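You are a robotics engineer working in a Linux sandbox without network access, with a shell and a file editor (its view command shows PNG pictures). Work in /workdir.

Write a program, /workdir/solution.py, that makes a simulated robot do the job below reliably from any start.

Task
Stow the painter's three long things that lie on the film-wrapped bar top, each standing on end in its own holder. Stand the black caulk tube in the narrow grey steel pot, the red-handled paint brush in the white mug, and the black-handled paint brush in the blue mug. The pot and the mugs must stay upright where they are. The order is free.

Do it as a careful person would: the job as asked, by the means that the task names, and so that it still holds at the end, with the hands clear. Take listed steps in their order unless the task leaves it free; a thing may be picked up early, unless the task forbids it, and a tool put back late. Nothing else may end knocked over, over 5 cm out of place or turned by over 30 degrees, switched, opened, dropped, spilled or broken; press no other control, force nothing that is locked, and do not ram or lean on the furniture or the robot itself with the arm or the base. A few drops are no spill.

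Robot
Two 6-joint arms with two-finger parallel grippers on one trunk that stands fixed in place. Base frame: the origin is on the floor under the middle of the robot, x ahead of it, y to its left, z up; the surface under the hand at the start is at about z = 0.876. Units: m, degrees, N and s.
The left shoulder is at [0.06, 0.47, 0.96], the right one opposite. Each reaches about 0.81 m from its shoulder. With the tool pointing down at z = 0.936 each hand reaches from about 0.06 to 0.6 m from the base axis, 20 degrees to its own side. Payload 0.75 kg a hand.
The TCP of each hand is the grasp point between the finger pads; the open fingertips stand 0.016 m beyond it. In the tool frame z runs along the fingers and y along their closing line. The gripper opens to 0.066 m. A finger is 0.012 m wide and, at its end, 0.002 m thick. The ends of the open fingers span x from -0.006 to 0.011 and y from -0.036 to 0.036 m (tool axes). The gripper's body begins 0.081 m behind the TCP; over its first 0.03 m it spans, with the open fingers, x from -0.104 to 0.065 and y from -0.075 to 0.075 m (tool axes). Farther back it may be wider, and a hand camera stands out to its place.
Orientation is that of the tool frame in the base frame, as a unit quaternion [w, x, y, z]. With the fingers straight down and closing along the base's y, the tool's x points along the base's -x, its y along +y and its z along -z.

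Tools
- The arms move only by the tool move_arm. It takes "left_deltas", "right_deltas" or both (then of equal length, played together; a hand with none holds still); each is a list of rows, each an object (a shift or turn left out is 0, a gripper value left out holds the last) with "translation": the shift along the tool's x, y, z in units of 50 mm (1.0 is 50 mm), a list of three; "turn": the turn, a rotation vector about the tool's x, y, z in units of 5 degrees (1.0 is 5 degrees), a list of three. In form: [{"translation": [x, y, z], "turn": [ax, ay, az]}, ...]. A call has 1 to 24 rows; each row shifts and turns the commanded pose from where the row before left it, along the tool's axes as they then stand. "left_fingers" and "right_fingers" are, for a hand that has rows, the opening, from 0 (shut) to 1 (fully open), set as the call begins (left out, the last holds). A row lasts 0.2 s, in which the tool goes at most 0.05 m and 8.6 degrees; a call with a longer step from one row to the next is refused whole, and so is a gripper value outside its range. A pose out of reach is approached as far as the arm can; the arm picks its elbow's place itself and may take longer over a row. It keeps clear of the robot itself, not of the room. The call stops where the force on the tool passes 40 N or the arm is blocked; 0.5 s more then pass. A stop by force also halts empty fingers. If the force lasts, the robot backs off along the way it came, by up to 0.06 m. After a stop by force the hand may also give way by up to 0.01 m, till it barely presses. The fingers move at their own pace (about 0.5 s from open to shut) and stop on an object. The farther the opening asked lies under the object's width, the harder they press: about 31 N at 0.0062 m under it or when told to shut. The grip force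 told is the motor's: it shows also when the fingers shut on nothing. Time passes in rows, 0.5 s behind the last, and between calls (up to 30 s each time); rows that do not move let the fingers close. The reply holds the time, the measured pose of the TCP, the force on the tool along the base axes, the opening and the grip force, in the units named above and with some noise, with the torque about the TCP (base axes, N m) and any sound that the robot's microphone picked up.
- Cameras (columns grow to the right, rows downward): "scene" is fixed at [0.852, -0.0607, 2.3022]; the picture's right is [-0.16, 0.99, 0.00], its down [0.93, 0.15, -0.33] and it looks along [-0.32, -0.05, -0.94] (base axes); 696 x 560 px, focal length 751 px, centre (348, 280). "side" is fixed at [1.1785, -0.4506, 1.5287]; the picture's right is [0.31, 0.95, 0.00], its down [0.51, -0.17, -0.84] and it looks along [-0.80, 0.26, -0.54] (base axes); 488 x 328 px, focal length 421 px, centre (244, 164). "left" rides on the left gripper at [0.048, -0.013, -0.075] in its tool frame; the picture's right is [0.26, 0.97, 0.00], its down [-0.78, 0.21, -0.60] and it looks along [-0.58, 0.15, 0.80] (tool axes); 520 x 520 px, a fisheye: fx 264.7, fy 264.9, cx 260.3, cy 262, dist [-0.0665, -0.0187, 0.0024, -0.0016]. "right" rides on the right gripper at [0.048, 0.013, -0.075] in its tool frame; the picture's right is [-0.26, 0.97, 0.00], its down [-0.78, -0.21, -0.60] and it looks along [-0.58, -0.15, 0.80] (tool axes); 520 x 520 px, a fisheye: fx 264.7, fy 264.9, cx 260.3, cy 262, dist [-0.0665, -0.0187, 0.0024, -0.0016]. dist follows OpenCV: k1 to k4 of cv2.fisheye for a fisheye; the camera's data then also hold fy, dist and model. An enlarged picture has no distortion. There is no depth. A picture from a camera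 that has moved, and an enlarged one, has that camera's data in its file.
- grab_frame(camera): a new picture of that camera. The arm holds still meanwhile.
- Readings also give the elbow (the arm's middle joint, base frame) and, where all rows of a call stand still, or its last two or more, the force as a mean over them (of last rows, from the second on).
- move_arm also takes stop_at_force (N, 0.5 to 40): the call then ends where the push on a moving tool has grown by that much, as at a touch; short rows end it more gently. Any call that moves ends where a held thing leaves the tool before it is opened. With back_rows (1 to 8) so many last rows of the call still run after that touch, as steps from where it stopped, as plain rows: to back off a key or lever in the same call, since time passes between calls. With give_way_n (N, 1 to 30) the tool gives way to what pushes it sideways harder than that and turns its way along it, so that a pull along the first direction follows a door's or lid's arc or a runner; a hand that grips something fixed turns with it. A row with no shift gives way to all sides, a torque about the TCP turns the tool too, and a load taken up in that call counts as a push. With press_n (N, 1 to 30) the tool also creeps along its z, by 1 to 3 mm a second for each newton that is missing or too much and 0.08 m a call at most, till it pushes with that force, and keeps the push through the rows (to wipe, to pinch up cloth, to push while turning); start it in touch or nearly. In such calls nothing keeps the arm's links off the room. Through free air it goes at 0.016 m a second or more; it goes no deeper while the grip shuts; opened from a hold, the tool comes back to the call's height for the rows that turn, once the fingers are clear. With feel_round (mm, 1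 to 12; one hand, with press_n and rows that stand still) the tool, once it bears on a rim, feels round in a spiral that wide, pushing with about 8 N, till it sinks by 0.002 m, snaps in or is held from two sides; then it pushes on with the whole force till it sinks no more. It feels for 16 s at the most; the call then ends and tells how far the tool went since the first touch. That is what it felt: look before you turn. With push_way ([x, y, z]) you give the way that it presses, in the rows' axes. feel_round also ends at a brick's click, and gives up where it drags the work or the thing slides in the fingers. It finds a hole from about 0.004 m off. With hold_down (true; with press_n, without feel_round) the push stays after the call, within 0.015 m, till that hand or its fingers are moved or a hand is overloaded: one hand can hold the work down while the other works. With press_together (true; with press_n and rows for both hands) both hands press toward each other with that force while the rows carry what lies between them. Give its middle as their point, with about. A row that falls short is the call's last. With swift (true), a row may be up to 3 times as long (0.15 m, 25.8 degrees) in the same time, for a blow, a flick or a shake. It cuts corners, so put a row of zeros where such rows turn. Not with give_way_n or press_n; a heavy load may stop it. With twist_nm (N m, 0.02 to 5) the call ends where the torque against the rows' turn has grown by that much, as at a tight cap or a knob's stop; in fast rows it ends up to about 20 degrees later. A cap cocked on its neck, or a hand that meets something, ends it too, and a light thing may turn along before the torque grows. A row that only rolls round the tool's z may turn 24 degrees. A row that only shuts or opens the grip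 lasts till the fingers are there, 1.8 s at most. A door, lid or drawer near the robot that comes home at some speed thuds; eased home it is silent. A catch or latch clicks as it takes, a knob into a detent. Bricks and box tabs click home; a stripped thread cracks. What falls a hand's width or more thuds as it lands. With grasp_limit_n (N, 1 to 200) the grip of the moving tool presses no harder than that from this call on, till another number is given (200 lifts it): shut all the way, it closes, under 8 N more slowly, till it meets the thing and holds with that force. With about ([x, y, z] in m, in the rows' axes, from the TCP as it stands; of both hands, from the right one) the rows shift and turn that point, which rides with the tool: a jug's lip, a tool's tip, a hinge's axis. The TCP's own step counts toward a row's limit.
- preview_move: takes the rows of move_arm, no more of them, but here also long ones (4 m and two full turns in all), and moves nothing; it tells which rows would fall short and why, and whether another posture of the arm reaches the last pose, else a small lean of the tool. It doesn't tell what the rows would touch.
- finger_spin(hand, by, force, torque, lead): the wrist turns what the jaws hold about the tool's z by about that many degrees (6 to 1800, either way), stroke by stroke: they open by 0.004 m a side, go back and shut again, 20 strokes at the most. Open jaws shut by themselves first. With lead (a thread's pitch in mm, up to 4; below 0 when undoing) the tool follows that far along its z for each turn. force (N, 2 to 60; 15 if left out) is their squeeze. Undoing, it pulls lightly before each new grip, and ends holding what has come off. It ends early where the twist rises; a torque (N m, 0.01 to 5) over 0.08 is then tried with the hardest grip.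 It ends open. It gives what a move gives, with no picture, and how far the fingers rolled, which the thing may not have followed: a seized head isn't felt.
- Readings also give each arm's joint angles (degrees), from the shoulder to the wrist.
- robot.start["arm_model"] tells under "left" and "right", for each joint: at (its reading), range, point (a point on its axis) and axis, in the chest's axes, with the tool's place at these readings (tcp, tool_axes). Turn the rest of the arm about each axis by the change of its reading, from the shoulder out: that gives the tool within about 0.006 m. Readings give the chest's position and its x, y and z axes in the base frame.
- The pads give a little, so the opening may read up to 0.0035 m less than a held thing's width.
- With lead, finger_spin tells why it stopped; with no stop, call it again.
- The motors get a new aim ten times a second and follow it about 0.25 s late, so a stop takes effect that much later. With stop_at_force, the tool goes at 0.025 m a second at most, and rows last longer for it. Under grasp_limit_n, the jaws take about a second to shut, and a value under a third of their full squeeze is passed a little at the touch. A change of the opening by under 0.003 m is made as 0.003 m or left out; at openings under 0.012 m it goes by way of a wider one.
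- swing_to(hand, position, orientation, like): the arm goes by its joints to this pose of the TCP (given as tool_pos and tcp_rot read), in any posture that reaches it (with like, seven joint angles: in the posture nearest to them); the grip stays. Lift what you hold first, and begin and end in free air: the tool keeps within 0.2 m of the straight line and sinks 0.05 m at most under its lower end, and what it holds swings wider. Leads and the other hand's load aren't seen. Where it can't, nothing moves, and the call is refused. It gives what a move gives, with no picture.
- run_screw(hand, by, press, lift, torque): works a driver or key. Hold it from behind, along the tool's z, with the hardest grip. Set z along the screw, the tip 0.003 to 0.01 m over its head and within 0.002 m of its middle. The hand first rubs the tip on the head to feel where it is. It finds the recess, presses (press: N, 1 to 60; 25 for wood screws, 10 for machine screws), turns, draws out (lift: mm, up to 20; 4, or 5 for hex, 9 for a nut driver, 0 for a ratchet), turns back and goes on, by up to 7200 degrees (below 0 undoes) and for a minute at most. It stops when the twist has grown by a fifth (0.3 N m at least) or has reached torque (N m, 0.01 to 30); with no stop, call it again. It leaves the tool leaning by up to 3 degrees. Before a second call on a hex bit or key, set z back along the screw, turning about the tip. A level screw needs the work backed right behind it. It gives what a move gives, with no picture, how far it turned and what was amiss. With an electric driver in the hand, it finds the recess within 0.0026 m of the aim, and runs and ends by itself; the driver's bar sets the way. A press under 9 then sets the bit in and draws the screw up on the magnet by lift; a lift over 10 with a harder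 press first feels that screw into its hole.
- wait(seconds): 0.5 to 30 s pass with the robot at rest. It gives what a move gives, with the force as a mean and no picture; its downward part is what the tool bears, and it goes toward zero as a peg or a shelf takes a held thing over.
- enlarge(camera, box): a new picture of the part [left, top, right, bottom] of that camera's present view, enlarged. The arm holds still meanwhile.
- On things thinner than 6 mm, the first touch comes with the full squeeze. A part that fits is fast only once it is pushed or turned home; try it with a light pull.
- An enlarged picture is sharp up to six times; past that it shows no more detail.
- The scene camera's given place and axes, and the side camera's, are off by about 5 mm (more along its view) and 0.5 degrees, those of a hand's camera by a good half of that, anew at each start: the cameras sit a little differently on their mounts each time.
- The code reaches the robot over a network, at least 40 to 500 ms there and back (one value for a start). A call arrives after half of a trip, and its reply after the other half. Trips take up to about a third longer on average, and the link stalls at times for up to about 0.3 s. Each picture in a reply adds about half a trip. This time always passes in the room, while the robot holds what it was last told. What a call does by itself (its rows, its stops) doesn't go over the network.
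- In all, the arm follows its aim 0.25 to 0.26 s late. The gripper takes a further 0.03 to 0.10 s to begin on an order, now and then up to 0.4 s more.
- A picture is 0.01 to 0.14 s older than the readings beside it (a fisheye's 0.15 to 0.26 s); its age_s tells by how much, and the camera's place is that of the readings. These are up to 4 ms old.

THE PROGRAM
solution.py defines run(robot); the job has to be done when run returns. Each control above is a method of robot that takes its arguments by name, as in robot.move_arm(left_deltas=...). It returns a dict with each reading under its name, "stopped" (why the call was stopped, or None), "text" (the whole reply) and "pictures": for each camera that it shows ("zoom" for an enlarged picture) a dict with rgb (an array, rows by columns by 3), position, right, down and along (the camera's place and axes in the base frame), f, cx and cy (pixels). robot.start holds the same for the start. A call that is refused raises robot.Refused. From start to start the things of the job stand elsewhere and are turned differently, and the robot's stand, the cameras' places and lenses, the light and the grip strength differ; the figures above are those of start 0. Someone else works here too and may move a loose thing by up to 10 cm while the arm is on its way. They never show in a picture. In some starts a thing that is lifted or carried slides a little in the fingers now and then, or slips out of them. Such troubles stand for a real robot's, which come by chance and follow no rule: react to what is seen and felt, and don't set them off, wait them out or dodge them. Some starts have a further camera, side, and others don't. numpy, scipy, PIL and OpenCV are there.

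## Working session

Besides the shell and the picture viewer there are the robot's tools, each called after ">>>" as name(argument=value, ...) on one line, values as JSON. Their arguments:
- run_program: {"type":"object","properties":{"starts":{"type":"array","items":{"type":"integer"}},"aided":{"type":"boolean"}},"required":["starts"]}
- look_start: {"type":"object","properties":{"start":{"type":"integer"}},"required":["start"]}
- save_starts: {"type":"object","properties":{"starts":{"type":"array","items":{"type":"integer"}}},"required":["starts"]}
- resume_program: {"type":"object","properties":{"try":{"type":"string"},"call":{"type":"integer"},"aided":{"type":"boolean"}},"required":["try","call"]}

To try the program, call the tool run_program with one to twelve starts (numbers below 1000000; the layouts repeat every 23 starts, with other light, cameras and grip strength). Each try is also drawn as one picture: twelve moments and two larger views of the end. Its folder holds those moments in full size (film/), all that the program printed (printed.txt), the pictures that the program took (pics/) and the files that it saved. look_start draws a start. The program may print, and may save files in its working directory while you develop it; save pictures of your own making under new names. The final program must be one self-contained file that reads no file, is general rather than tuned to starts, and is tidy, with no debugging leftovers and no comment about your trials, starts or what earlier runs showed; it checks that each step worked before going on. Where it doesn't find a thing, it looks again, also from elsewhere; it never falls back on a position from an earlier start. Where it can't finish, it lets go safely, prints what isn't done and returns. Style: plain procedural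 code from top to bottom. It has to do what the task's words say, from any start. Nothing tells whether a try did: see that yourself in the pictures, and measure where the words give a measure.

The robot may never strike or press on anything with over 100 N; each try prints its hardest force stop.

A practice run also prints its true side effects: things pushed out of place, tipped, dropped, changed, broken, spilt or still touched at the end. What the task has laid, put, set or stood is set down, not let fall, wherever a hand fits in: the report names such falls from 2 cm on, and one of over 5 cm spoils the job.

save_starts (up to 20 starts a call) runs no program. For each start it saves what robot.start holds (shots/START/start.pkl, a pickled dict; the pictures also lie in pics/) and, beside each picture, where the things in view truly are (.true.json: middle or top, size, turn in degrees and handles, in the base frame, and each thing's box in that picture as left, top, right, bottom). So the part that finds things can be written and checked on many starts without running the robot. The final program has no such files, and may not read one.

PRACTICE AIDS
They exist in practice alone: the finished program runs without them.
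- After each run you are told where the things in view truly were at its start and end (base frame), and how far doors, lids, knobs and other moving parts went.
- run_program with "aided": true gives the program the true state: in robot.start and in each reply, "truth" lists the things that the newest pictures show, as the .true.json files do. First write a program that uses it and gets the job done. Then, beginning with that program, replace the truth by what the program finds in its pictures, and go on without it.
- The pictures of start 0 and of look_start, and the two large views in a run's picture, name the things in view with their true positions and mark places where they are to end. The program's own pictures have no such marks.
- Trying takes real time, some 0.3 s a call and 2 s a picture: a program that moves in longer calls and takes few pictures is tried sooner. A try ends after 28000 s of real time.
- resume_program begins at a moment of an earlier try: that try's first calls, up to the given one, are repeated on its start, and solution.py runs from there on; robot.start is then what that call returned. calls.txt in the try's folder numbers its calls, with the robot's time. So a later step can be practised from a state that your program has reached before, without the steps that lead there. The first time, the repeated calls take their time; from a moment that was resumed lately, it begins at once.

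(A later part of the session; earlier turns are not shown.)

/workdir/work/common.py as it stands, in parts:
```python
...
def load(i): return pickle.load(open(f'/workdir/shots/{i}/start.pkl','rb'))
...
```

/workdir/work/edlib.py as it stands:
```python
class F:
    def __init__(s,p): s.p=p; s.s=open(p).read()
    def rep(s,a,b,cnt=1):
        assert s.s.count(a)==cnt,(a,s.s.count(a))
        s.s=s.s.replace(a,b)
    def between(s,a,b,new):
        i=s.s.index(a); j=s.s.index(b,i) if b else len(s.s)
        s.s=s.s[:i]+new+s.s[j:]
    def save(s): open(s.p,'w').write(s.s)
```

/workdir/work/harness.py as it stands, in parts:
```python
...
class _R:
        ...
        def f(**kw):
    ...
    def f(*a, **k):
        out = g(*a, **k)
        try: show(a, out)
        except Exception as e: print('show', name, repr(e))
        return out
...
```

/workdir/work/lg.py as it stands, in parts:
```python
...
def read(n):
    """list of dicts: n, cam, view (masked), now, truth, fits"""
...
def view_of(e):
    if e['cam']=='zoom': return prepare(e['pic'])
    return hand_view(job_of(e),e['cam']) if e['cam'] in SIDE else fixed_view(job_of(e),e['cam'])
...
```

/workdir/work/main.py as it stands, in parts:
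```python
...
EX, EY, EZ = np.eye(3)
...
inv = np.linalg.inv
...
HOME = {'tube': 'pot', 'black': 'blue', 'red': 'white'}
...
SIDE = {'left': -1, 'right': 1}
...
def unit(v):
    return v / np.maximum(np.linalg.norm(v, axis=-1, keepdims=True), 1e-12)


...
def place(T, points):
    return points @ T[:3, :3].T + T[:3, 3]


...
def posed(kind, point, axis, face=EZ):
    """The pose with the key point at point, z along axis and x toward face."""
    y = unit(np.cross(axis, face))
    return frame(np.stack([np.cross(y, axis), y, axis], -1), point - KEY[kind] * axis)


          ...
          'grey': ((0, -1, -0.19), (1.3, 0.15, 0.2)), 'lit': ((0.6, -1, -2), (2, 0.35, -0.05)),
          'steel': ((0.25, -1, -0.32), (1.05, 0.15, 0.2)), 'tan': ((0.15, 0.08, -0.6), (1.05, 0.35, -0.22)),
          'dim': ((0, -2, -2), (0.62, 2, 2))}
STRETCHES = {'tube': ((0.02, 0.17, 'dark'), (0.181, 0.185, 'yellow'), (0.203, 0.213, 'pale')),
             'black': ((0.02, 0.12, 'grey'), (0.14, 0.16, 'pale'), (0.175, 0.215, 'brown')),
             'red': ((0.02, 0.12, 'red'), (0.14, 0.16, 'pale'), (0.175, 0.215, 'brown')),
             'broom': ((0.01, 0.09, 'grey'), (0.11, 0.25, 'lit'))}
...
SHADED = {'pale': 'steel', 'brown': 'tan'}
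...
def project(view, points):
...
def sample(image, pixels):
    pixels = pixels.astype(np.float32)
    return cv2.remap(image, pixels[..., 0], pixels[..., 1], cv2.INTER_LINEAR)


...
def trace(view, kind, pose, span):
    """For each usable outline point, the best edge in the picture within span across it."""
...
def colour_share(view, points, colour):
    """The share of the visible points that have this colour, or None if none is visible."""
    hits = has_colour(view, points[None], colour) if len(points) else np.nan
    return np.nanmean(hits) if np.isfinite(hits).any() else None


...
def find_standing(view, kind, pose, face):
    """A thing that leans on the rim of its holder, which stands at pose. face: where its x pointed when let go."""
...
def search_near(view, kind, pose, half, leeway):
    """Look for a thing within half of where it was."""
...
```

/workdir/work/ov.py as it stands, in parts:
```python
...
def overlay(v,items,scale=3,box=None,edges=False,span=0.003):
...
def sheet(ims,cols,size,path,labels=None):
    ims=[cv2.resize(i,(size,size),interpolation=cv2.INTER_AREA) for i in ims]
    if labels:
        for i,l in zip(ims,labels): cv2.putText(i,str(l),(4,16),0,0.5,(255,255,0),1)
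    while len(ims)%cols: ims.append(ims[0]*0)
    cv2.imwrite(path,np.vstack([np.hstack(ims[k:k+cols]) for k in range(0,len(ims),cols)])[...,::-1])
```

View /workdir/work/b.png

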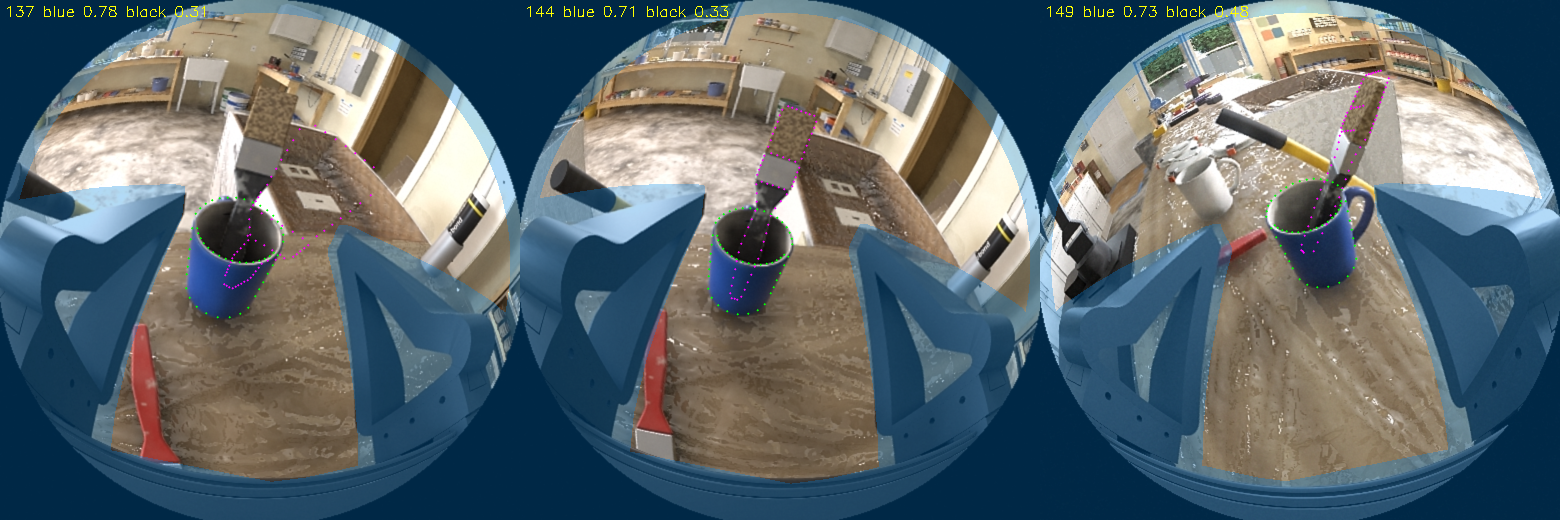

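```bash
cd /workdir/work; cat ss.py | head -40; echo ----; cat st.py | head -40; echo; cat ov.py; grep -h STAND ../runs/01[0-9]*/printed.txt | grep -v tube | awk '{print $2,$4}' | tr '\n' ';'
```

```text
from lg import *
import time
ims=[];lab=[]
NM={'sash brush':'red','paint brush':'black','latex caulk tube':'tube'}
for r in ['14:1','14:4','14:10','18:101','18:102','18:103','18:104']:
    E=[e for e in read(r) if e['cam']=='scene' and all(e['now'][h+'_tool_pos'][0]<0.2 for h in SIDE)]
    job=job_of(E[0]); job.missing=set(KINDS); job.poses={'broom':shift([5,5,5])}; survey(job,view_of(E[0]))
    for e in (E[0],E[-1]):
        v=view_of(e)
        for kind,H in HOME.items():
            if H not in job.poses: continue
            t=[t for t in e['truth'] if NM.get(t['name'])==kind]
            s0,p=search_near(v,H,job.poses[H],0.02,0.003)
            if s0<0.45: p=job.poses[H]
            t0=time.time()
            res=[find_standing(v,kind,p,heading(a)) for a in (0,np.pi/2)]
            sc,th=max(res,key=lambda x:x[0]); seat=inv(p)@th
            print(r,e['n'],kind,'in' if t and t[0]['centre'][2]>0.95 else 'OUT','holder %.2f thing %.2f'%(s0,sc),np.round(seat[:3,3]*1000),'lean %.0f'%np.degrees(np.arccos(seat[2,2])),t and t[0]['tilt'],'%.1fs'%(time.time()-t0))
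            if e is E[-1]: ims.append(overlay(v,[(H,p),(kind,th,(255,0,255))],6,'auto')); lab.append(f"{r} {kind} {sc:.2f}")
sheet(ims,6,320,'a.png',lab)
----
from lg import *
L=pickle.load(open(rundir(sys.argv[1])+'/log.pkl','rb'))
a,b=int(sys.argv[2]),int(sys.argv[3])
now=None; cmd={}
np.set_printoptions(precision=1,suppress=True,linewidth=200)
for e in L:
    if e[0]!='call': continue
    if now is None:
        now=e[4]; j=SimpleNamespace(now=now); cmd={h:tool_pose(j,h) for h in SIDE}; continue
    if e[2]!='move_arm': continue
    h='left' if 'left_deltas' in e[3] else 'right'
    c0=cmd[h].copy()
    for r in e[3][h+'_deltas']:
        cmd[h]=cmd[h]@shift(np.array(r['translation'])*.05)@turn(np.radians(np.array(r.get('turn',[0,0,0]))*5))
    j0=SimpleNamespace(now=now); now=e[4]; j=SimpleNamespace(now=now)
    t0,t=tool_pose(j0,h),tool_pose(j,h)
    if now['stopped']: cmd[h]=t
    if a<=e[1]<=b:
        qc=np.degrees(inverse(h,cmd[h])); qm=np.degrees(inverse(h,t)); q0=np.degrees(inverse(h,t0)); qc0=np.degrees(inverse(h,c0))
        print(e[1],'dcmd',(cmd[h]-c0)[:3,3]*1000,'dpos',(t-t0)[:3,3]*1000,'dqc',np.array2string(qc-qc0,precision=2),'dq',np.array2string(qm-q0,precision=2),'lag',np.array2string(qc-qm,precision=2))

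from main import *
def overlay(v,items,scale=3,box=None,edges=False,span=0.003):
    im=cv2.resize(v['rgb'],None,fx=scale,fy=scale,interpolation=cv2.INTER_CUBIC)
    if 'clear' in v:
        m=cv2.resize(v['clear'],None,fx=scale,fy=scale,interpolation=cv2.INTER_NEAREST)<0.5
        im[m]=(im[m]*0.7+np.array([0,40,70])).astype(np.uint8)
    allp=[]
    for kind,pose,*c in items:
        _,at,n,_=drawn(v,kind,pose,lambda X:project(v,X))
        for a in at: cv2.circle(im,tuple(np.rint((a+0.5)*scale-0.5).astype(int).clip(-9999,9999).tolist()),2,c[0] if c else (0,255,0),-1)
        allp.append(at)
    if box=='auto':
        p=np.vstack(allp); c=(p.min(0)+p.max(0))/2; h=max((p.max(0)-p.min(0)).max()/2*1.2,20)
        M=np.array([[1,0,-(c[0]-h)*scale],[0,1,-(c[1]-h)*scale]]); im=cv2.warpAffine(im,M,(int(2*h*scale),)*2)
    return im
def sheet(ims,cols,size,path,labels=None):
    ims=[cv2.resize(i,(size,size),interpolation=cv2.INTER_AREA) for i in ims]
    if labels:
        for i,l in zip(ims,labels): cv2.putText(i,str(l),(4,16),0,0.5,(255,255,0),1)
    while len(ims)%cols: ims.append(ims[0]*0)
    cv2.imwrite(path,np.vstack([np.hstack(ims[k:k+cols]) for k in range(0,len(ims),cols)])[...,::-1])
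black holder;red holder;black holder;red holder;black holder;red holder;black holder;red holder;red 0.76;black 0.67;red 0.32;red 0.30;red 0.61;black 0.40;black 0.56;black 0.54;red 0.32;red 0.48;black 0.31;black 0.33;black 0.48;red 0.90;black 0.75;red 0.84;black 0.76;red 0.80;black 0.70;red 0.74;
```

```bash
cd /workdir/work; cat > sb.py <<'E'
# dataset of hand views of standing brushes
from lg import *
import os
NM={'sash brush':'red','paint brush':'black'}
D=[]
for d in sorted(glob.glob('/workdir/runs/0*_start*')):
    if not os.path.exists(d+'/log.pkl'): continue
    r=os.path.basename(d).replace('_start',':')
    try: E=read(r)
    except Exception as ex: print(r,ex); continue
    for e in E:
        if e['cam'] not in SIDE or not e['truth'] or e['now'][e['cam']+'_width']<0.06: continue
        for t in e['truth']:
            k=NM.get(t['name'])
            if k and t['centre'][2]>0.96:
                mugs=[m for m in e['truth'] if m['name']=='mug' and 'centre' not in m]
                tool=np.array(e['now'][e['cam']+'_tool_pos'])
                if np.linalg.norm(tool-t['centre'])<0.2:
                    D.append(dict(run=r,n=e['n'],kind=k,cam=e['cam'],pic=e['pic'],now={a:b for a,b in e['now'].items() if a!='text'},truth=e['truth'],t=t,fits=e['fits']))
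                    print(r,e['n'],k,t['centre'],t.get('tilt'),[(f[1],round(f[2],2)) for f in e['fits']])
pickle.dump(D,open('stand.pkl','wb'))
print(D[-1]['truth'])
E
python3 sb.py
```

```text
Traceback (most recent call last):
  File "/workdir/work/sb.py", line 12, in <module>
    if e['cam'] not in SIDE or not e['truth'] or e['now'][e['cam']+'_width']<0.06: continue
                                                 ~~~~~~~~^^^^^^^^^^^^^^^^^^^
KeyError: 'right_width'
```

```bash
cd /workdir/work; sed -i "s/e\['now'\]\[e\['cam'\]+'_width'\]<0.06/e['now'].get(e['cam']+'_width',0)<0.06/" sb.py; python3 sb.py
```

```text
012:10 145 black [0.627, 0.169, 0.992] 61 [('blue', np.float64(0.6)), ('black', np.float64(0.53))]
012:10 269 red [0.514, 0.428, 0.983] 59 [('white', np.float64(0.68)), ('red', np.float64(0.6))]
014:1 106 black [0.566, 0.062, 0.991] 122 [('blue', np.float64(0.53)), ('black', np.float64(0.17))]
014:1 133 black [0.566, 0.062, 0.991] 122 [('black', np.float64(0.08))]
014:1 162 black [0.566, 0.062, 0.991] 122 [('red', np.float64(0.75))]
014:1 165 black [0.566, 0.062, 0.991] 122 [('red', np.float64(0.49))]
014:1 168 black [0.566, 0.062, 0.991] 122 [('red', np.float64(0.35))]
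014:1 211 red [0.435, 0.286, 1.002] 142 [('white', np.float64(0.26)), ('red', np.float64(0.22))]
014:1 223 red [0.435, 0.286, 1.002] 142 []
014:1 239 red [0.435, 0.286, 1.002] 142 [('red', np.float64(0.02))]
014:1 265 black [0.566, 0.062, 0.991] 122 [('black', np.float64(0.08))]
014:1 278 red [0.435, 0.286, 1.002] 142 []
014:1 292 black [0.566, 0.062, 0.991] 122 [('black', np.float64(0.08))]
014:1 319 red [0.435, 0.286, 1.002] 142 [('red', np.float64(0.03))]
014:1 347 red [0.435, 0.286, 1.002] 142 [('red', np.float64(0.02))]
014:1 376 black [0.566, 0.062, 0.991] 122 [('black', np.float64(0.08))]
014:1 406 red [0.435, 0.286, 1.002] 142 [('red', np.float64(0.02))]
014:10 155 black [0.57, 0.15, 0.996] 112 [('blue', np.float64(0.63)), ('black', np.float64(0.15))]
014:10 186 black [0.566, 0.157, 0.991] 121 [('red', np.float64(0.73))]
014:10 189 black [0.566, 0.157, 0.991] 121 [('red', np.float64(0.72))]
014:10 191 black [0.566, 0.157, 0.991] 121 [('red', np.float64(0.52))]
014:10 266 red [0.468, 0.388, 0.994] 100 [('white', np.float64(0.58)), ('red', np.float64(0.21))]
014:4 165 black [0.626, 0.165, 1.003] 100 [('blue', np.float64(0.55)), ('black', np.float64(0.34))]
014:4 224 red [0.469, 0.385, 0.983] 120 [('white', np.float64(0.33)), ('red', np.float64(0.21))]
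018:101 249 red [0.5, 0.417, 0.993] 78 [('white', np.float64(0.63)), ('red', np.float64(0.76))]
018:102 140 black [0.628, 0.162, 0.992] 61 [('blue', np.float64(0.76)), ('black', np.float64(0.67))]
018:102 191 red [0.464, 0.39, 0.983] 120 [('white', np.float64(0.46)), ('red', np.float64(0.32))]
018:102 196 red [0.464, 0.39, 0.983] 120 [('white', np.float64(0.69)), ('red', np.float64(0.3))]
018:103 298 red [0.49, 0.327, 0.99] 91 [('white', np.float64(0.52)), ('red', np.float64(0.61))]
018:103 366 black [0.597, 0.081, 0.994] 92 [('blue', np.float64(0.54)), ('black', np.float64(0.4))]
018:103 373 black [0.597, 0.081, 0.994] 92 [('blue', np.float64(0.58)), ('black', np.float64(0.56))]
018:104 129 black [0.628, 0.053, 0.992] 61 [('blue', np.float64(0.8)), ('black', np.float64(0.54))]
018:104 182 red [0.463, 0.291, 0.983] 121 [('white', np.float64(0.44)), ('red', np.float64(0.32))]
018:104 186 red [0.461, 0.293, 0.983] 120 [('white', np.float64(0.57)), ('red', np.float64(0.48))]
019:1 137 black [0.627, 0.051, 0.992] 61 [('blue', np.float64(0.78)), ('black', np.float64(0.31))]
019:1 144 black [0.627, 0.051, 0.992] 61 [('blue', np.float64(0.71)), ('black', np.float64(0.33))]
019:1 149 black [0.627, 0.051, 0.992] 61 [('blue', np.float64(0.73)), ('black', np.float64(0.48))]
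019:1 228 red [0.521, 0.314, 0.983] 60 [('white', np.float64(0.68)), ('red', np.float64(0.9))]
019:1 234 red [0.521, 0.314, 0.983] 60 [('black', np.float64(0.06))]
019:10 137 black [0.628, 0.163, 0.992] 61 [('blue', np.float64(0.7)), ('black', np.float64(0.75))]
019:10 194 red [0.513, 0.429, 0.983] 59 [('white', np.float64(0.64)), ('red', np.float64(0.84))]
019:101 141 black [0.666, 0.112, 0.991] 122 [('blue', np.float64(0.64)), ('black', np.float64(0.76))]
019:101 147 black [0.666, 0.112, 0.991] 122 [('red', np.float64(0.79))]
019:101 153 black [0.666, 0.112, 0.991] 122 [('red', np.float64(0.63))]
019:101 156 black [0.666, 0.112, 0.991] 122 [('red', np.float64(0.46))]
019:101 200 red [0.5, 0.417, 0.983] 60 [('white', np.float64(0.63)), ('red', np.float64(0.8))]
019:7 152 black [0.628, 0.165, 0.992] 61 [('blue', np.float64(0.7)), ('black', np.float64(0.7))]
019:7 159 black [0.628, 0.165, 0.992] 61 [('red', np.float64(0.82))]
019:7 163 black [0.628, 0.165, 0.992] 61 [('red', np.float64(0.81))]
019:7 165 black [0.628, 0.165, 0.992] 61 [('red', np.float64(0.78))]
019:7 214 red [0.516, 0.424, 0.983] 60 [('white', np.float64(0.6)), ('red', np.float64(0.74))]
[{'name': 'latex caulk tube', 'centre': [0.657, -0.305, 1.02], 'size': [0.048, 0.046, 0.28], 'yaw': -39.0, 'tilt': 0, 'foot_top_z': [0.88, 1.16]}, {'name': 'stick pot', 'top': [0.658, -0.306, 0.88], 'size': [0.04, 0.04], 'yaw': -14.0}, {'name': 'sash brush', 'centre': [0.516, 0.424, 0.983], 'size': [0.222, 0.038, 0.016], 'yaw': 34.0, 'tilt': 60, 'foot_top_z': [0.883, 1.083]}, {'name': 'paint brush', 'centre': [0.628, 0.165, 0.992], 'size': [0.222, 0.038, 0.016], 'yaw': 9.0, 'tilt': 61, 'foot_top_z': [0.891, 1.094]}, {'name': 'mug', 'top': [0.599, 0.16, 0.892], 'size': [0.051, 0.051], 'yaw': 0.0}, {'name': 'mug', 'centre':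 [0.508, 0.407, 0.923], 'size': [0.116, 0.078, 0.095], 'yaw': 0.0, 'tilt': 0, 'foot_top_z': [0.876, 0.971], 'handles': [[0.562, 0.407, 0.931]]}, {'name': 'mug', 'centre': [0.616, 0.16, 0.933], 'size': [0.116, 0.078, 0.095], 'yaw': 0.0, 'tilt': 2, 'foot_top_z': [0.883, 0.982], 'handles': [[0.67, 0.16, 0.942]]}, {'name': 'recessed wafer light', 'centre': [0.438, 0.74, 0.903], 'size': [0.184, 0.166, 0.054], 'yaw': -125.0, 'tilt': 0, 'foot_top_z': [0.876, 0.93]}, {'name': 'recessed wafer light', 'centre': [0.6, 0.7, 0.903], 'size': [0.184, 0.166, 0.054], 'yaw': -110.0, 'tilt': 0, 'foot_top_z': [0.876, 0.93]}]
```

```bash
cd /workdir/work; cat > sb2.py <<'E'
from lg import *
import main,time
D=[d for d in pickle.load(open('stand.pkl','rb')) if len(d['fits'])==2]
ims=[];lab=[]
for d in D:
    v=view_of(d); k=d['kind']; H=HOME[k]
    s0,p=search_near(v,H,d['fits'][0][3],0.025,0.012)
    t0=time.time()
    sc,th=find_standing(v,k,p,unit(v['position']-p[:3,3])@p[:3,:3]); seat=inv(p)@th
    e=trace(v,k,th,0.002); hits=e['strength']*np.exp(-0.5*(e['offset']/np.hypot(1.2,0.0008*e['scale']))**2)
    eye=place(inv(th),v['position']); face=np.sign(eye[0])*0.007*EX; s=''
    for z0,z1,c in STRETCHES[k]:
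        pts=np.array([face+z*EZ+a*EY for z in np.linspace(z0 if z0>0.1 else 0.09,z1,8) for a in(-0.004,0,0.004)])
        val=sample(v['features'],project(v,place(th,pts))[None])[0]
        s+=' %s %.2f %s'%(c,colour_share(v,place(th,pts),SHADED.get(c,c)) or 0,np.round(np.median(val,0),2))
    print(d['run'],d['n'],k,'hold %.2f thing %.2f'%(s0,sc),np.round(seat[:3,3]*1000),'lean %.0f (%d)'%(np.degrees(np.arccos(seat[2,2])),abs(d['t']['tilt']-90)),s,'%.1fs'%(time.time()-t0))
    ims.append(overlay(v,[(H,p),(k,th,(255,0,255))],3,'auto')); lab.append(f"{d['run']} {d['n']} {sc:.2f}")
sheet(ims,7,280,'a.png',lab)
E
OMP_NUM_THREADS=1 python3 sb2.py
```

```text
012:10 145 black hold 0.68 thing 0.62 [ -9. -10.  -0.] lean 28 (29)  grey 1.00 [ 0.38  0.04 -0.11] pale 1.00 [ 0.8   0.04 -0.12] brown 1.00 [ 0.63  0.2  -0.37] 5.1s
012:10 269 red hold 0.63 thing 0.86 [-16. -14.   4.] lean 31 (31)  red 1.00 [ 0.53  0.92 -0.55] pale 1.00 [ 0.75  0.05 -0.11] brown 1.00 [ 0.65  0.21 -0.4 ] 4.7s
014:1 106 black hold 0.71 thing 0.59 [21. -2. 10.] lean 28 (32)  grey 0.88 [ 0.35  0.06 -0.08] pale 1.00 [ 0.56  0.11 -0.13] brown 1.00 [ 0.44  0.21 -0.36] 4.6s
014:1 211 red hold 0.39 thing 0.61 [30. 19. 14.] lean 33 (52)  red 1.00 [ 0.46  0.5  -0.33] pale 0.92 [ 0.64  0.1  -0.18] brown 1.00 [ 0.39  0.23 -0.39] 4.5s
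014:10 155 black hold 0.58 thing 0.43 [-8. -6.  5.] lean 15 (22)  grey 0.67 [ 0.44  0.01 -0.01] pale 0.88 [ 0.75  0.07 -0.08] brown 0.96 [ 0.85  0.14 -0.26] 4.5s
014:10 266 red hold 0.55 thing 0.92 [-7. -6.  5.] lean 8 (10)  red 1.00 [ 0.39  0.91 -0.57] pale 1.00 [ 0.56  0.12 -0.24] brown 1.00 [ 0.47  0.23 -0.41] 4.7s
014:4 165 black hold 0.70 thing 0.71 [5. 5. 5.] lean 14 (10)  grey 1.00 [ 0.31  0.01 -0.05] pale 1.00 [ 0.73  0.02 -0.08] brown 1.00 [ 0.58  0.19 -0.39] 4.9s
014:4 224 red hold 0.39 thing 0.80 [13. 16.  3.] lean 25 (30)  red 0.62 [ 0.35  0.59 -0.41] pale 1.00 [ 0.54  0.12 -0.28] brown 1.00 [ 0.35  0.19 -0.39] 4.8s
018:101 249 red hold 0.59 thing 0.76 [6. 5. 5.] lean 14 (12)  red 1.00 [ 0.48  0.9  -0.54] pale 1.00 [ 0.64  0.06 -0.12] brown 1.00 [ 0.55  0.23 -0.4 ] 4.9s
018:102 140 black hold 0.68 thing 0.66 [-18.  -0.   4.] lean 30 (29)  grey 1.00 [ 0.51  0.01 -0.01] pale 1.00 [ 0.89  0.01 -0.04] brown 1.00 [ 0.67  0.18 -0.33] 4.9s
018:102 191 red hold 0.37 thing 0.32 [-13.  -6.   7.] lean 9 (30)  red 1.00 [ 1.25  0.67 -0.36] pale 0.29 [ 1.2   0.52 -0.28] brown 0.04 [ 1.12  0.05 -0.05] 4.7s
018:102 196 red hold 0.74 thing 0.31 [ 16. -11.  26.] lean 38 (30)  red 0.00 [ 1.8  -0.02  0.02] pale 0.00 [ 1.8  -0.01  0.01] brown 0.00 [ 1.73  0.01 -0.01] 4.4s
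018:103 298 red hold 0.42 thing 0.59 [-5. 14.  5.] lean 22 (1)  red 1.00 [ 0.71  0.78 -0.48] pale 1.00 [ 0.79  0.09 -0.17] brown 1.00 [ 0.51  0.22 -0.38] 4.4s
018:103 366 black hold 0.64 thing 0.52 [-5. 21.  8.] lean 29 (2)  grey 1.00 [ 0.32  0.07 -0.11] pale 1.00 [ 0.64  0.13 -0.22] brown 1.00 [ 0.45  0.22 -0.39] 4.3s
018:103 373 black hold 0.66 thing 0.55 [ 2. 14.  7.] lean 25 (2)  grey 1.00 [ 0.36  0.05 -0.08] pale 1.00 [ 0.64  0.11 -0.2 ] brown 1.00 [ 0.56  0.22 -0.38] 4.6s
018:104 129 black hold 0.70 thing 0.54 [-19.   1.   5.] lean 31 (29)  grey 1.00 [ 0.47  0.05 -0.06] pale 1.00 [ 0.97  0.05 -0.08] brown 1.00 [ 0.82  0.2  -0.35] 4.6s
018:104 182 red hold 0.29 thing 0.28 [-3.  8. 16.] lean 12 (31)  red 0.21 [ 1.52  0.22 -0.13] pale 0.12 [ 0.67  0.55 -0.33] brown 0.04 [ 0.63  0.27 -0.23] 4.7s
018:104 186 red hold 0.56 thing 0.50 [3. 3. 4.] lean 22 (30)  red 0.25 [ 0.94  0.11 -0.15] pale 0.79 [ 0.66  0.12 -0.2 ] brown 1.00 [ 0.45  0.23 -0.38] 4.4s
019:1 137 black hold 0.74 thing 0.31 [ 2. -8.  4.] lean 19 (29)  grey 0.83 [ 0.24  0.05 -0.07] pale 0.54 [ 0.96  0.04 -0.07] brown 0.58 [ 0.87  0.17 -0.25] 4.6s
019:1 144 black hold 0.70 thing 0.33 [-20.   7.   7.] lean 33 (29)  grey 1.00 [ 0.58  0.02 -0.03] pale 0.00 [ 1.24  0.04 -0.05] brown 0.96 [ 0.92  0.17 -0.3 ] 4.4s
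019:1 149 black hold 0.71 thing 0.49 [-20. -17.  50.] lean 54 (29)  grey 0.17 [ 1.66 -0.03  0.04] pale 0.96 [ 0.96  0.13 -0.26] brown 0.88 [ 1.    0.13 -0.25] 4.5s
019:1 228 red hold 0.61 thing 0.90 [-27.  -4.   8.] lean 33 (30)  red 1.00 [ 0.61  0.88 -0.5 ] pale 1.00 [ 0.92  0.03 -0.06] brown 1.00 [ 0.7   0.21 -0.36] 4.6s
019:10 137 black hold 0.66 thing 0.75 [-18.  -3.   7.] lean 30 (29)  grey 1.00 [ 0.47  0.04 -0.08] pale 1.00 [ 0.95  0.04 -0.09] brown 1.00 [ 0.66  0.2  -0.36] 4.7s
019:10 194 red hold 0.59 thing 0.85 [-19. -17.   7.] lean 33 (31)  red 1.00 [ 0.54  0.93 -0.56] pale 1.00 [ 0.81  0.04 -0.11] brown 1.00 [ 0.65  0.21 -0.39] 4.8s
019:101 141 black hold 0.58 thing 0.77 [28. -5. 16.] lean 32 (32)  grey 0.88 [ 0.34  0.06 -0.1 ] pale 1.00 [ 0.62  0.12 -0.2 ] brown 1.00 [ 0.54  0.21 -0.38] 4.9s
019:101 200 red hold 0.56 thing 0.80 [-14. -19.   7.] lean 32 (30)  red 1.00 [ 0.53  0.93 -0.55] pale 1.00 [ 0.78  0.04 -0.11] brown 1.00 [ 0.65  0.21 -0.39] 5.0s
019:7 152 black hold 0.65 thing 0.70 [-17.  -5.   8.] lean 30 (29)  grey 1.00 [ 0.46  0.04 -0.07] pale 1.00 [ 0.93  0.03 -0.07] brown 1.00 [ 0.63  0.2  -0.36] 4.7s
019:7 214 red hold 0.56 thing 0.75 [-16. -10.   5.] lean 28 (30)  red 1.00 [ 0.54  0.9  -0.53] pale 1.00 [ 0.8   0.04 -0.09] brown 1.00 [ 0.67  0.2  -0.37] 4.7s
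```

View /workdir/work/a.png

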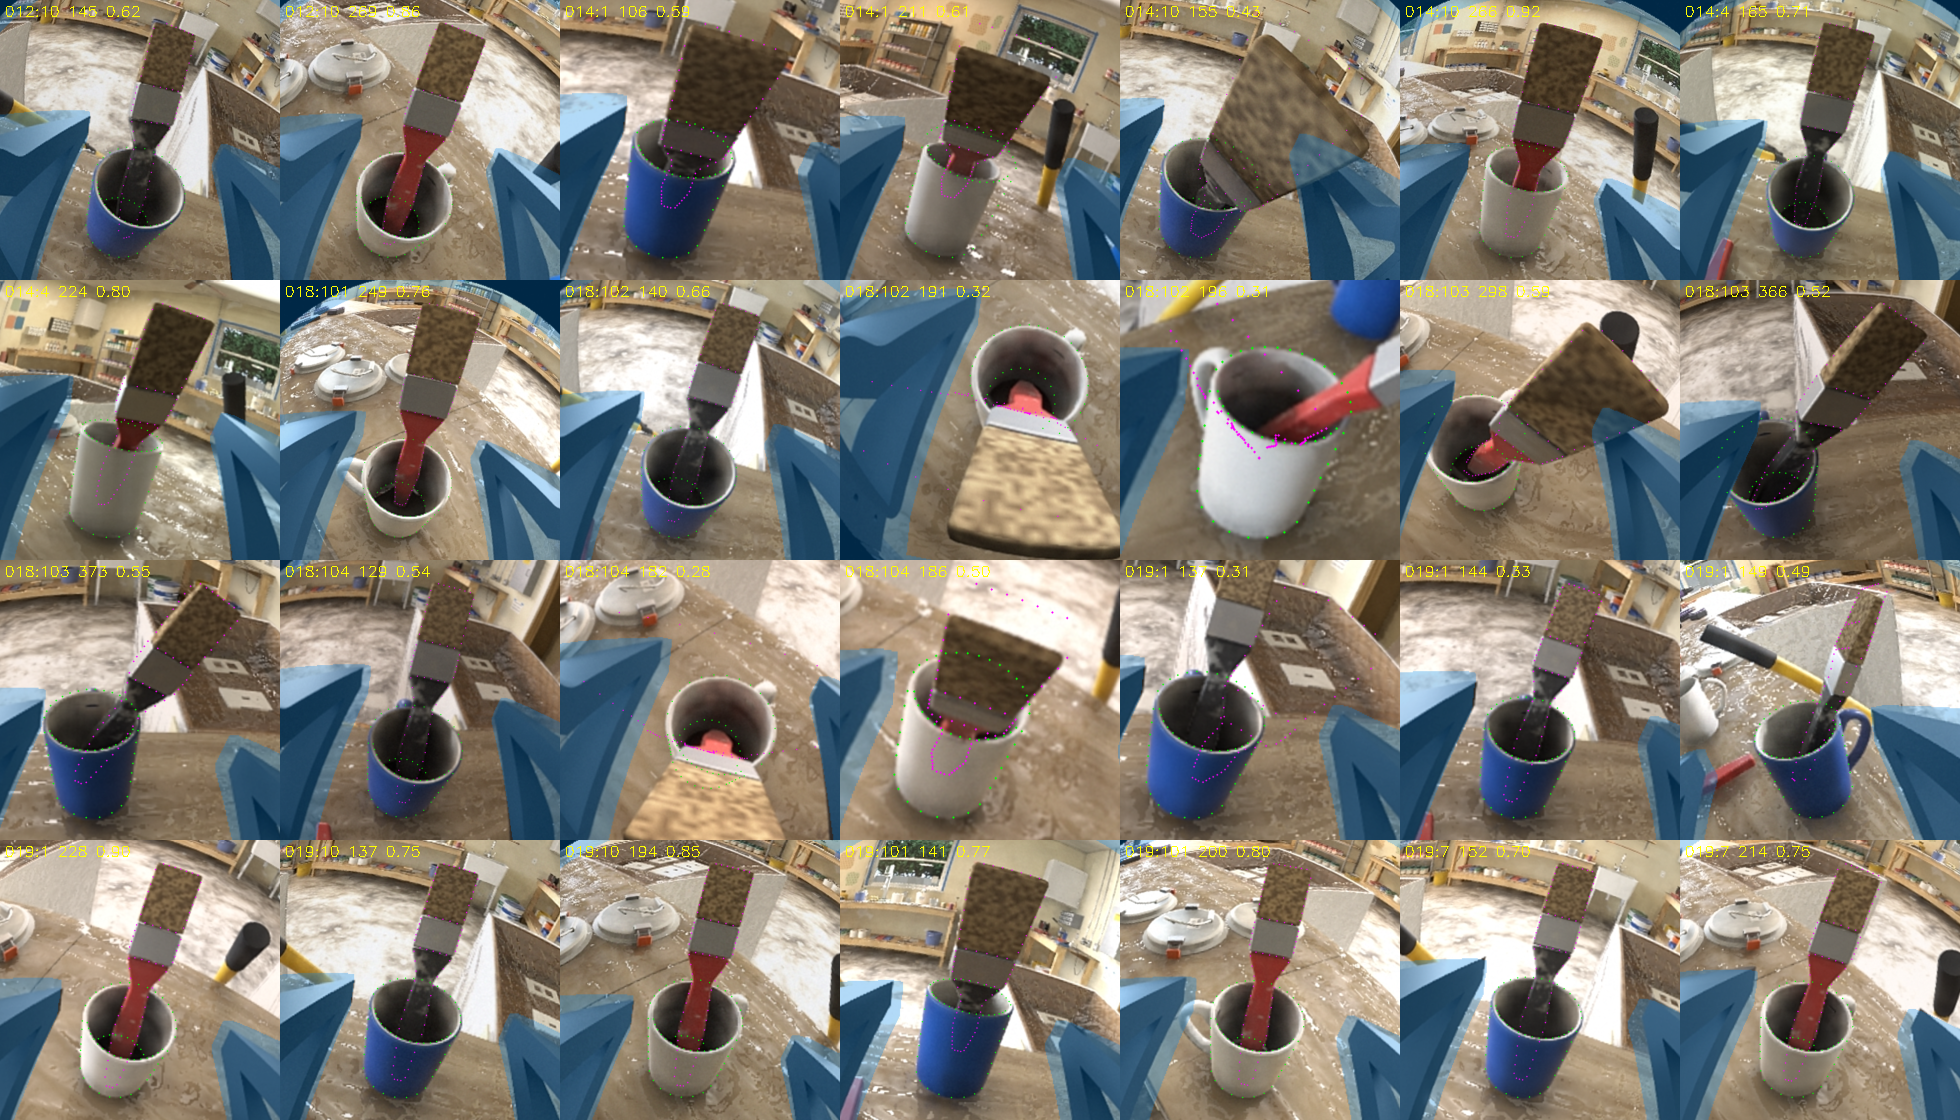

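```bash
cd /workdir/work; python3 - <<'E'
from edlib import F
f=F('main.py')
f.rep("'steel': ((0.25, -1, -0.32), (1.05, 0.15, 0.2)), 'tan': ((0.15, 0.08, -0.6), (1.05, 0.35, -0.22))","'steel': ((0.25, -1, -0.32), (2, 0.15, 0.2)), 'tan': ((0.15, 0.08, -0.6), (1.7, 0.35, -0.2))")
f.save()
E
cat > sb3.py <<'E'
# negatives: empty mugs seen by an empty hand
from lg import *
import os
N=[]
for d in sorted(glob.glob('/workdir/runs/01[2-9]_start*')):
    if not os.path.exists(d+'/log.pkl'): continue
    r=os.path.basename(d).replace('_start',':')
    for e in read(r):
        if e['cam'] not in SIDE or not e['truth'] or e['now'].get(e['cam']+'_width',0)<0.06: continue
        for m in e['truth']:
            if m['name']=='mug' and 'top' in m:
                H='blue' if m['top'][2]>0.888 else 'white'
                if any('brush' in t['name'] and t['centre'][2]>0.95 and np.hypot(*(np.array(t['centre'])-m['top'])[:2])<0.08 for t in e['truth']): continue
                c=np.array(m['top'])+[0,0,0.088]; v=e['pic']; dist=np.linalg.norm(c-v['position']); px=project(v,c)
                if dist<0.3 and np.hypot(px[0]-260,px[1]-260)<190:
                    N.append(dict(run=r,n=e['n'],H=H,c=c,cam=e['cam'],pic=e['pic'],now=e['now'])); print(r,e['n'],H,round(dist,2))
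pickle.dump(N,open('neg.pkl','wb'))
E
(OMP_NUM_THREADS=1 python3 sb2.py | cut -c1-75 > o1.txt &  python3 sb3.py | tr '\n' ';'; wait); echo; cat o1.txt
```

```text
012:10 152 white 0.24;012:10 178 white 0.22;012:10 180 white 0.19;012:10 195 white 0.22;012:10 197 white 0.19;012:10 211 white 0.22;012:10 213 white 0.19;012:10 228 white 0.2;012:10 230 white 0.18;012:4 127 blue 0.28;012:4 130 blue 0.26;012:4 132 blue 0.27;012:4 147 blue 0.28;012:4 150 blue 0.26;012:4 152 blue 0.27;012:4 166 white 0.27;012:4 166 blue 0.29;012:4 169 blue 0.27;012:4 185 white 0.26;012:4 185 blue 0.29;012:4 188 blue 0.27;012:4 203 blue 0.28;012:4 206 blue 0.26;012:4 208 blue 0.27;012:4 222 blue 0.29;012:4 225 blue 0.26;012:4 227 blue 0.27;012:4 241 white 0.26;012:4 241 blue 0.29;012:4 244 blue 0.27;012:4 261 white 0.26;012:4 261 blue 0.28;012:4 264 blue 0.27;012:4 280 blue 0.28;012:4 283 blue 0.27;012:4 285 blue 0.27;012:4 298 white 0.27;012:4 298 blue 0.29;012:4 301 blue 0.26;014:1 53 blue 0.28;014:1 59 blue 0.28;014:1 62 blue 0.27;014:1 162 white 0.26;014:10 186 white 0.25;014:4 95 blue 0.28;014:4 98 blue 0.27;014:4 100 blue 0.27;014:4 119 blue 0.27;014:4 122 blue 0.26;014:4 124 blue 0.26;014:4 172 white 0.25;018:101 199 blue 0.29;018:101 202 blue 0.28;018:101 204 blue 0.28;018:101 364 blue 0.3;018:101 366 blue 0.3;018:101 474 blue 0.3;018:101 476 blue 0.29;018:102 147 white 0.25;018:102 150 white 0.23;018:103 79 blue 0.29;018:103 82 blue 0.28;018:103 85 blue 0.27;018:103 140 blue 0.26;018:103 143 blue 0.26;018:103 146 blue 0.25;018:103 213 white 0.24;018:103 213 blue 0.29;018:104 84 blue 0.28;018:104 86 blue 0.26;018:104 135 white 0.26;019:1 90 blue 0.27;019:1 93 blue 0.27;019:1 176 white 0.25;019:10 143 white 0.26;
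012:10 145 black hold 0.68 thing 0.62 [ -9. -10.  -0.] lean 28 (29)  grey 1
012:10 269 red hold 0.63 thing 0.86 [-16. -14.   4.] lean 31 (31)  red 1.00
014:1 106 black hold 0.71 thing 0.59 [21. -2. 10.] lean 28 (32)  grey 0.88 
014:1 211 red hold 0.39 thing 0.61 [30. 19. 14.] lean 33 (52)  red 1.00 [ 0
014:10 155 black hold 0.58 thing 0.43 [-8. -6.  5.] lean 15 (22)  grey 0.67
014:10 266 red hold 0.55 thing 0.92 [-7. -6.  5.] lean 8 (10)  red 1.00 [ 0
014:4 165 black hold 0.70 thing 0.71 [5. 5. 5.] lean 14 (10)  grey 1.00 [ 0
014:4 224 red hold 0.39 thing 0.80 [13. 16.  3.] lean 25 (30)  red 0.62 [ 0
018:101 249 red hold 0.59 thing 0.76 [6. 5. 5.] lean 14 (12)  red 1.00 [ 0.
018:102 140 black hold 0.68 thing 0.66 [-18.  -0.   4.] lean 30 (29)  grey 
018:102 191 red hold 0.37 thing 0.36 [17.  9.  9.] lean 23 (30)  red 1.00 [
018:102 196 red hold 0.74 thing 0.56 [18.  7.  5.] lean 28 (30)  red 1.00 [
018:103 298 red hold 0.42 thing 0.59 [-5. 14.  5.] lean 22 (1)  red 1.00 [ 
018:103 366 black hold 0.64 thing 0.52 [-5. 21.  8.] lean 29 (2)  grey 1.00
018:103 373 black hold 0.66 thing 0.55 [ 2. 14.  7.] lean 25 (2)  grey 1.00
018:104 129 black hold 0.70 thing 0.54 [-19.   1.   5.] lean 31 (29)  grey 
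018:104 182 red hold 0.29 thing 0.37 [23.  5.  3.] lean 26 (31)  red 1.00 [
018:104 186 red hold 0.56 thing 0.50 [3. 3. 4.] lean 22 (30)  red 0.25 [ 0.
019:1 137 black hold 0.74 thing 0.57 [-18.   4.   4.] lean 32 (29)  grey 1.
019:1 144 black hold 0.70 thing 0.65 [-20.   7.   7.] lean 33 (29)  grey 1.
019:1 149 black hold 0.71 thing 0.49 [-20. -17.  50.] lean 54 (29)  grey 0.
019:1 228 red hold 0.61 thing 0.90 [-27.  -4.   8.] lean 33 (30)  red 1.00 
019:10 137 black hold 0.66 thing 0.75 [-18.  -3.   7.] lean 30 (29)  grey 1
019:10 194 red hold 0.59 thing 0.85 [-19. -17.   7.] lean 33 (31)  red 1.00
019:101 141 black hold 0.58 thing 0.77 [28. -5. 16.] lean 32 (32)  grey 0.8
019:101 200 red hold 0.56 thing 0.80 [-14. -19.   7.] lean 32 (30)  red 1.0
019:7 152 black hold 0.65 thing 0.70 [-17.  -5.   8.] lean 30 (29)  grey 1.
019:7 214 red hold 0.56 thing 0.75 [-16. -10.   5.] lean 28 (30)  red 1.00 
```

```bash
cd /workdir/work; cat > sb4.py <<'E'
from lg import *
N=pickle.load(open('neg.pkl','rb'))
seen=set(); M=[]
for d in N:
    key=(d['run'],d['H'],d['n']//25)
    if key not in seen: seen.add(key); M.append(d)
for d in M[int(sys.argv[1])::2]:
    v=view_of(d); H=d['H']; k='black' if H=='blue' else 'red'
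    s0,p=search_near(v,H,posed(H,d['c'],EZ,EX),0.04,0.012)
    sc,th=find_standing(v,k,p,unit(v['position']-p[:3,3])@p[:3,:3]); seat=inv(p)@th
    print(d['run'],d['n'],k,'hold %.2f thing %.2f'%(s0,sc),np.round(seat[:3,3]*1000),'lean %.0f'%(np.degrees(np.arccos(seat[2,2]))))
E
export OMP_NUM_THREADS=1; python3 sb4.py 0 > o1.txt & python3 sb4.py 1 > o2.txt; wait; cat o1.txt o2.txt
```

```text
012:10 152 red hold 0.20 thing 0.37 [-20. -15.  34.] lean 38
012:10 211 red hold 0.27 thing 0.26 [26. 12.  9.] lean 34
012:4 127 black hold 0.50 thing 0.39 [-12.   2.  -6.] lean 23
012:4 166 red hold 0.08 thing 0.27 [-25.  32.  44.] lean 48
012:4 185 black hold 0.67 thing 0.46 [ 25. -19.  18.] lean 34
012:4 225 black hold 0.70 thing 0.23 [ -4. -33.  34.] lean 44
012:4 261 red hold 0.13 thing 0.24 [-19.  21.  60.] lean 50
012:4 280 black hold 0.54 thing 0.37 [20. -9. 28.] lean 40
012:4 301 black hold 0.67 thing 0.20 [-13. -23.  55.] lean 55
014:1 162 red hold 0.19 thing 0.27 [-16.  26.  28.] lean 41
014:4 95 black hold 0.52 thing 0.37 [-11.   0.  -5.] lean 23
014:4 172 red hold 0.10 thing 0.29 [-24.   6.  60.] lean 55
018:101 202 black hold 0.63 thing 0.28 [  6. -25.   3.] lean 35
018:101 474 black hold 0.78 thing 0.27 [-14. -20.  -1.] lean 11
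018:102 147 red hold 0.09 thing 0.32 [-23.   2.  29.] lean 41
018:103 79 black hold 0.29 thing 0.28 [ 27. -24.  12.] lean 37
018:103 213 red hold 0.60 thing 0.34 [-12.  17.  51.] lean 53
018:104 84 black hold 0.55 thing 0.39 [ 29. -14.  32.] lean 42
019:1 90 black hold 0.60 thing 0.42 [ 41. -21.  23.] lean 41
019:10 143 red hold 0.10 thing 0.38 [ -5. -20.  -0.] lean 6
012:10 178 red hold 0.28 thing 0.30 [20.  6.  7.] lean 28
012:10 228 red hold 0.29 thing 0.30 [-27.   6.  14.] lean 34
012:4 150 black hold 0.74 thing 0.25 [  9. -20.  44.] lean 47
012:4 185 red hold 0.09 thing 0.42 [-7.  3.  9.] lean 20
012:4 203 black hold 0.55 thing 0.40 [ 20. -13.  47.] lean 45
012:4 241 red hold 0.13 thing 0.37 [-17.  -1.  15.] lean 25
012:4 261 black hold 0.69 thing 0.31 [-11. -21.  35.] lean 41
012:4 298 red hold 0.08 thing 0.30 [-23.  24.  53.] lean 51
014:1 53 black hold 0.59 thing 0.34 [-16.  -6.  15.] lean 6
014:10 186 red hold 0.14 thing 0.37 [-25.   2.  19.] lean 33
014:4 100 black hold 0.81 thing 0.18 [ -4. -26.  45.] lean 49
018:101 199 black hold 0.68 thing 0.39 [23.  3.  4.] lean 29
018:101 364 black hold 0.81 thing 0.24 [-14. -23.   3.] lean 6
018:101 476 black hold 0.93 thing 0.27 [ -7. -21.   4.] lean 11
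018:102 150 red hold 0.22 thing 0.22 [-31.   2.  13.] lean 36
018:103 140 black hold 0.50 thing 0.26 [19. 17. 32.] lean 41
018:103 213 black hold 0.56 thing 0.26 [34.  7. 58.] lean 56
018:104 135 red hold 0.14 thing 0.36 [  9. -14.   6.] lean 6
019:1 176 red hold 0.15 thing 0.26 [  1. -16.  -2.] lean 21
```

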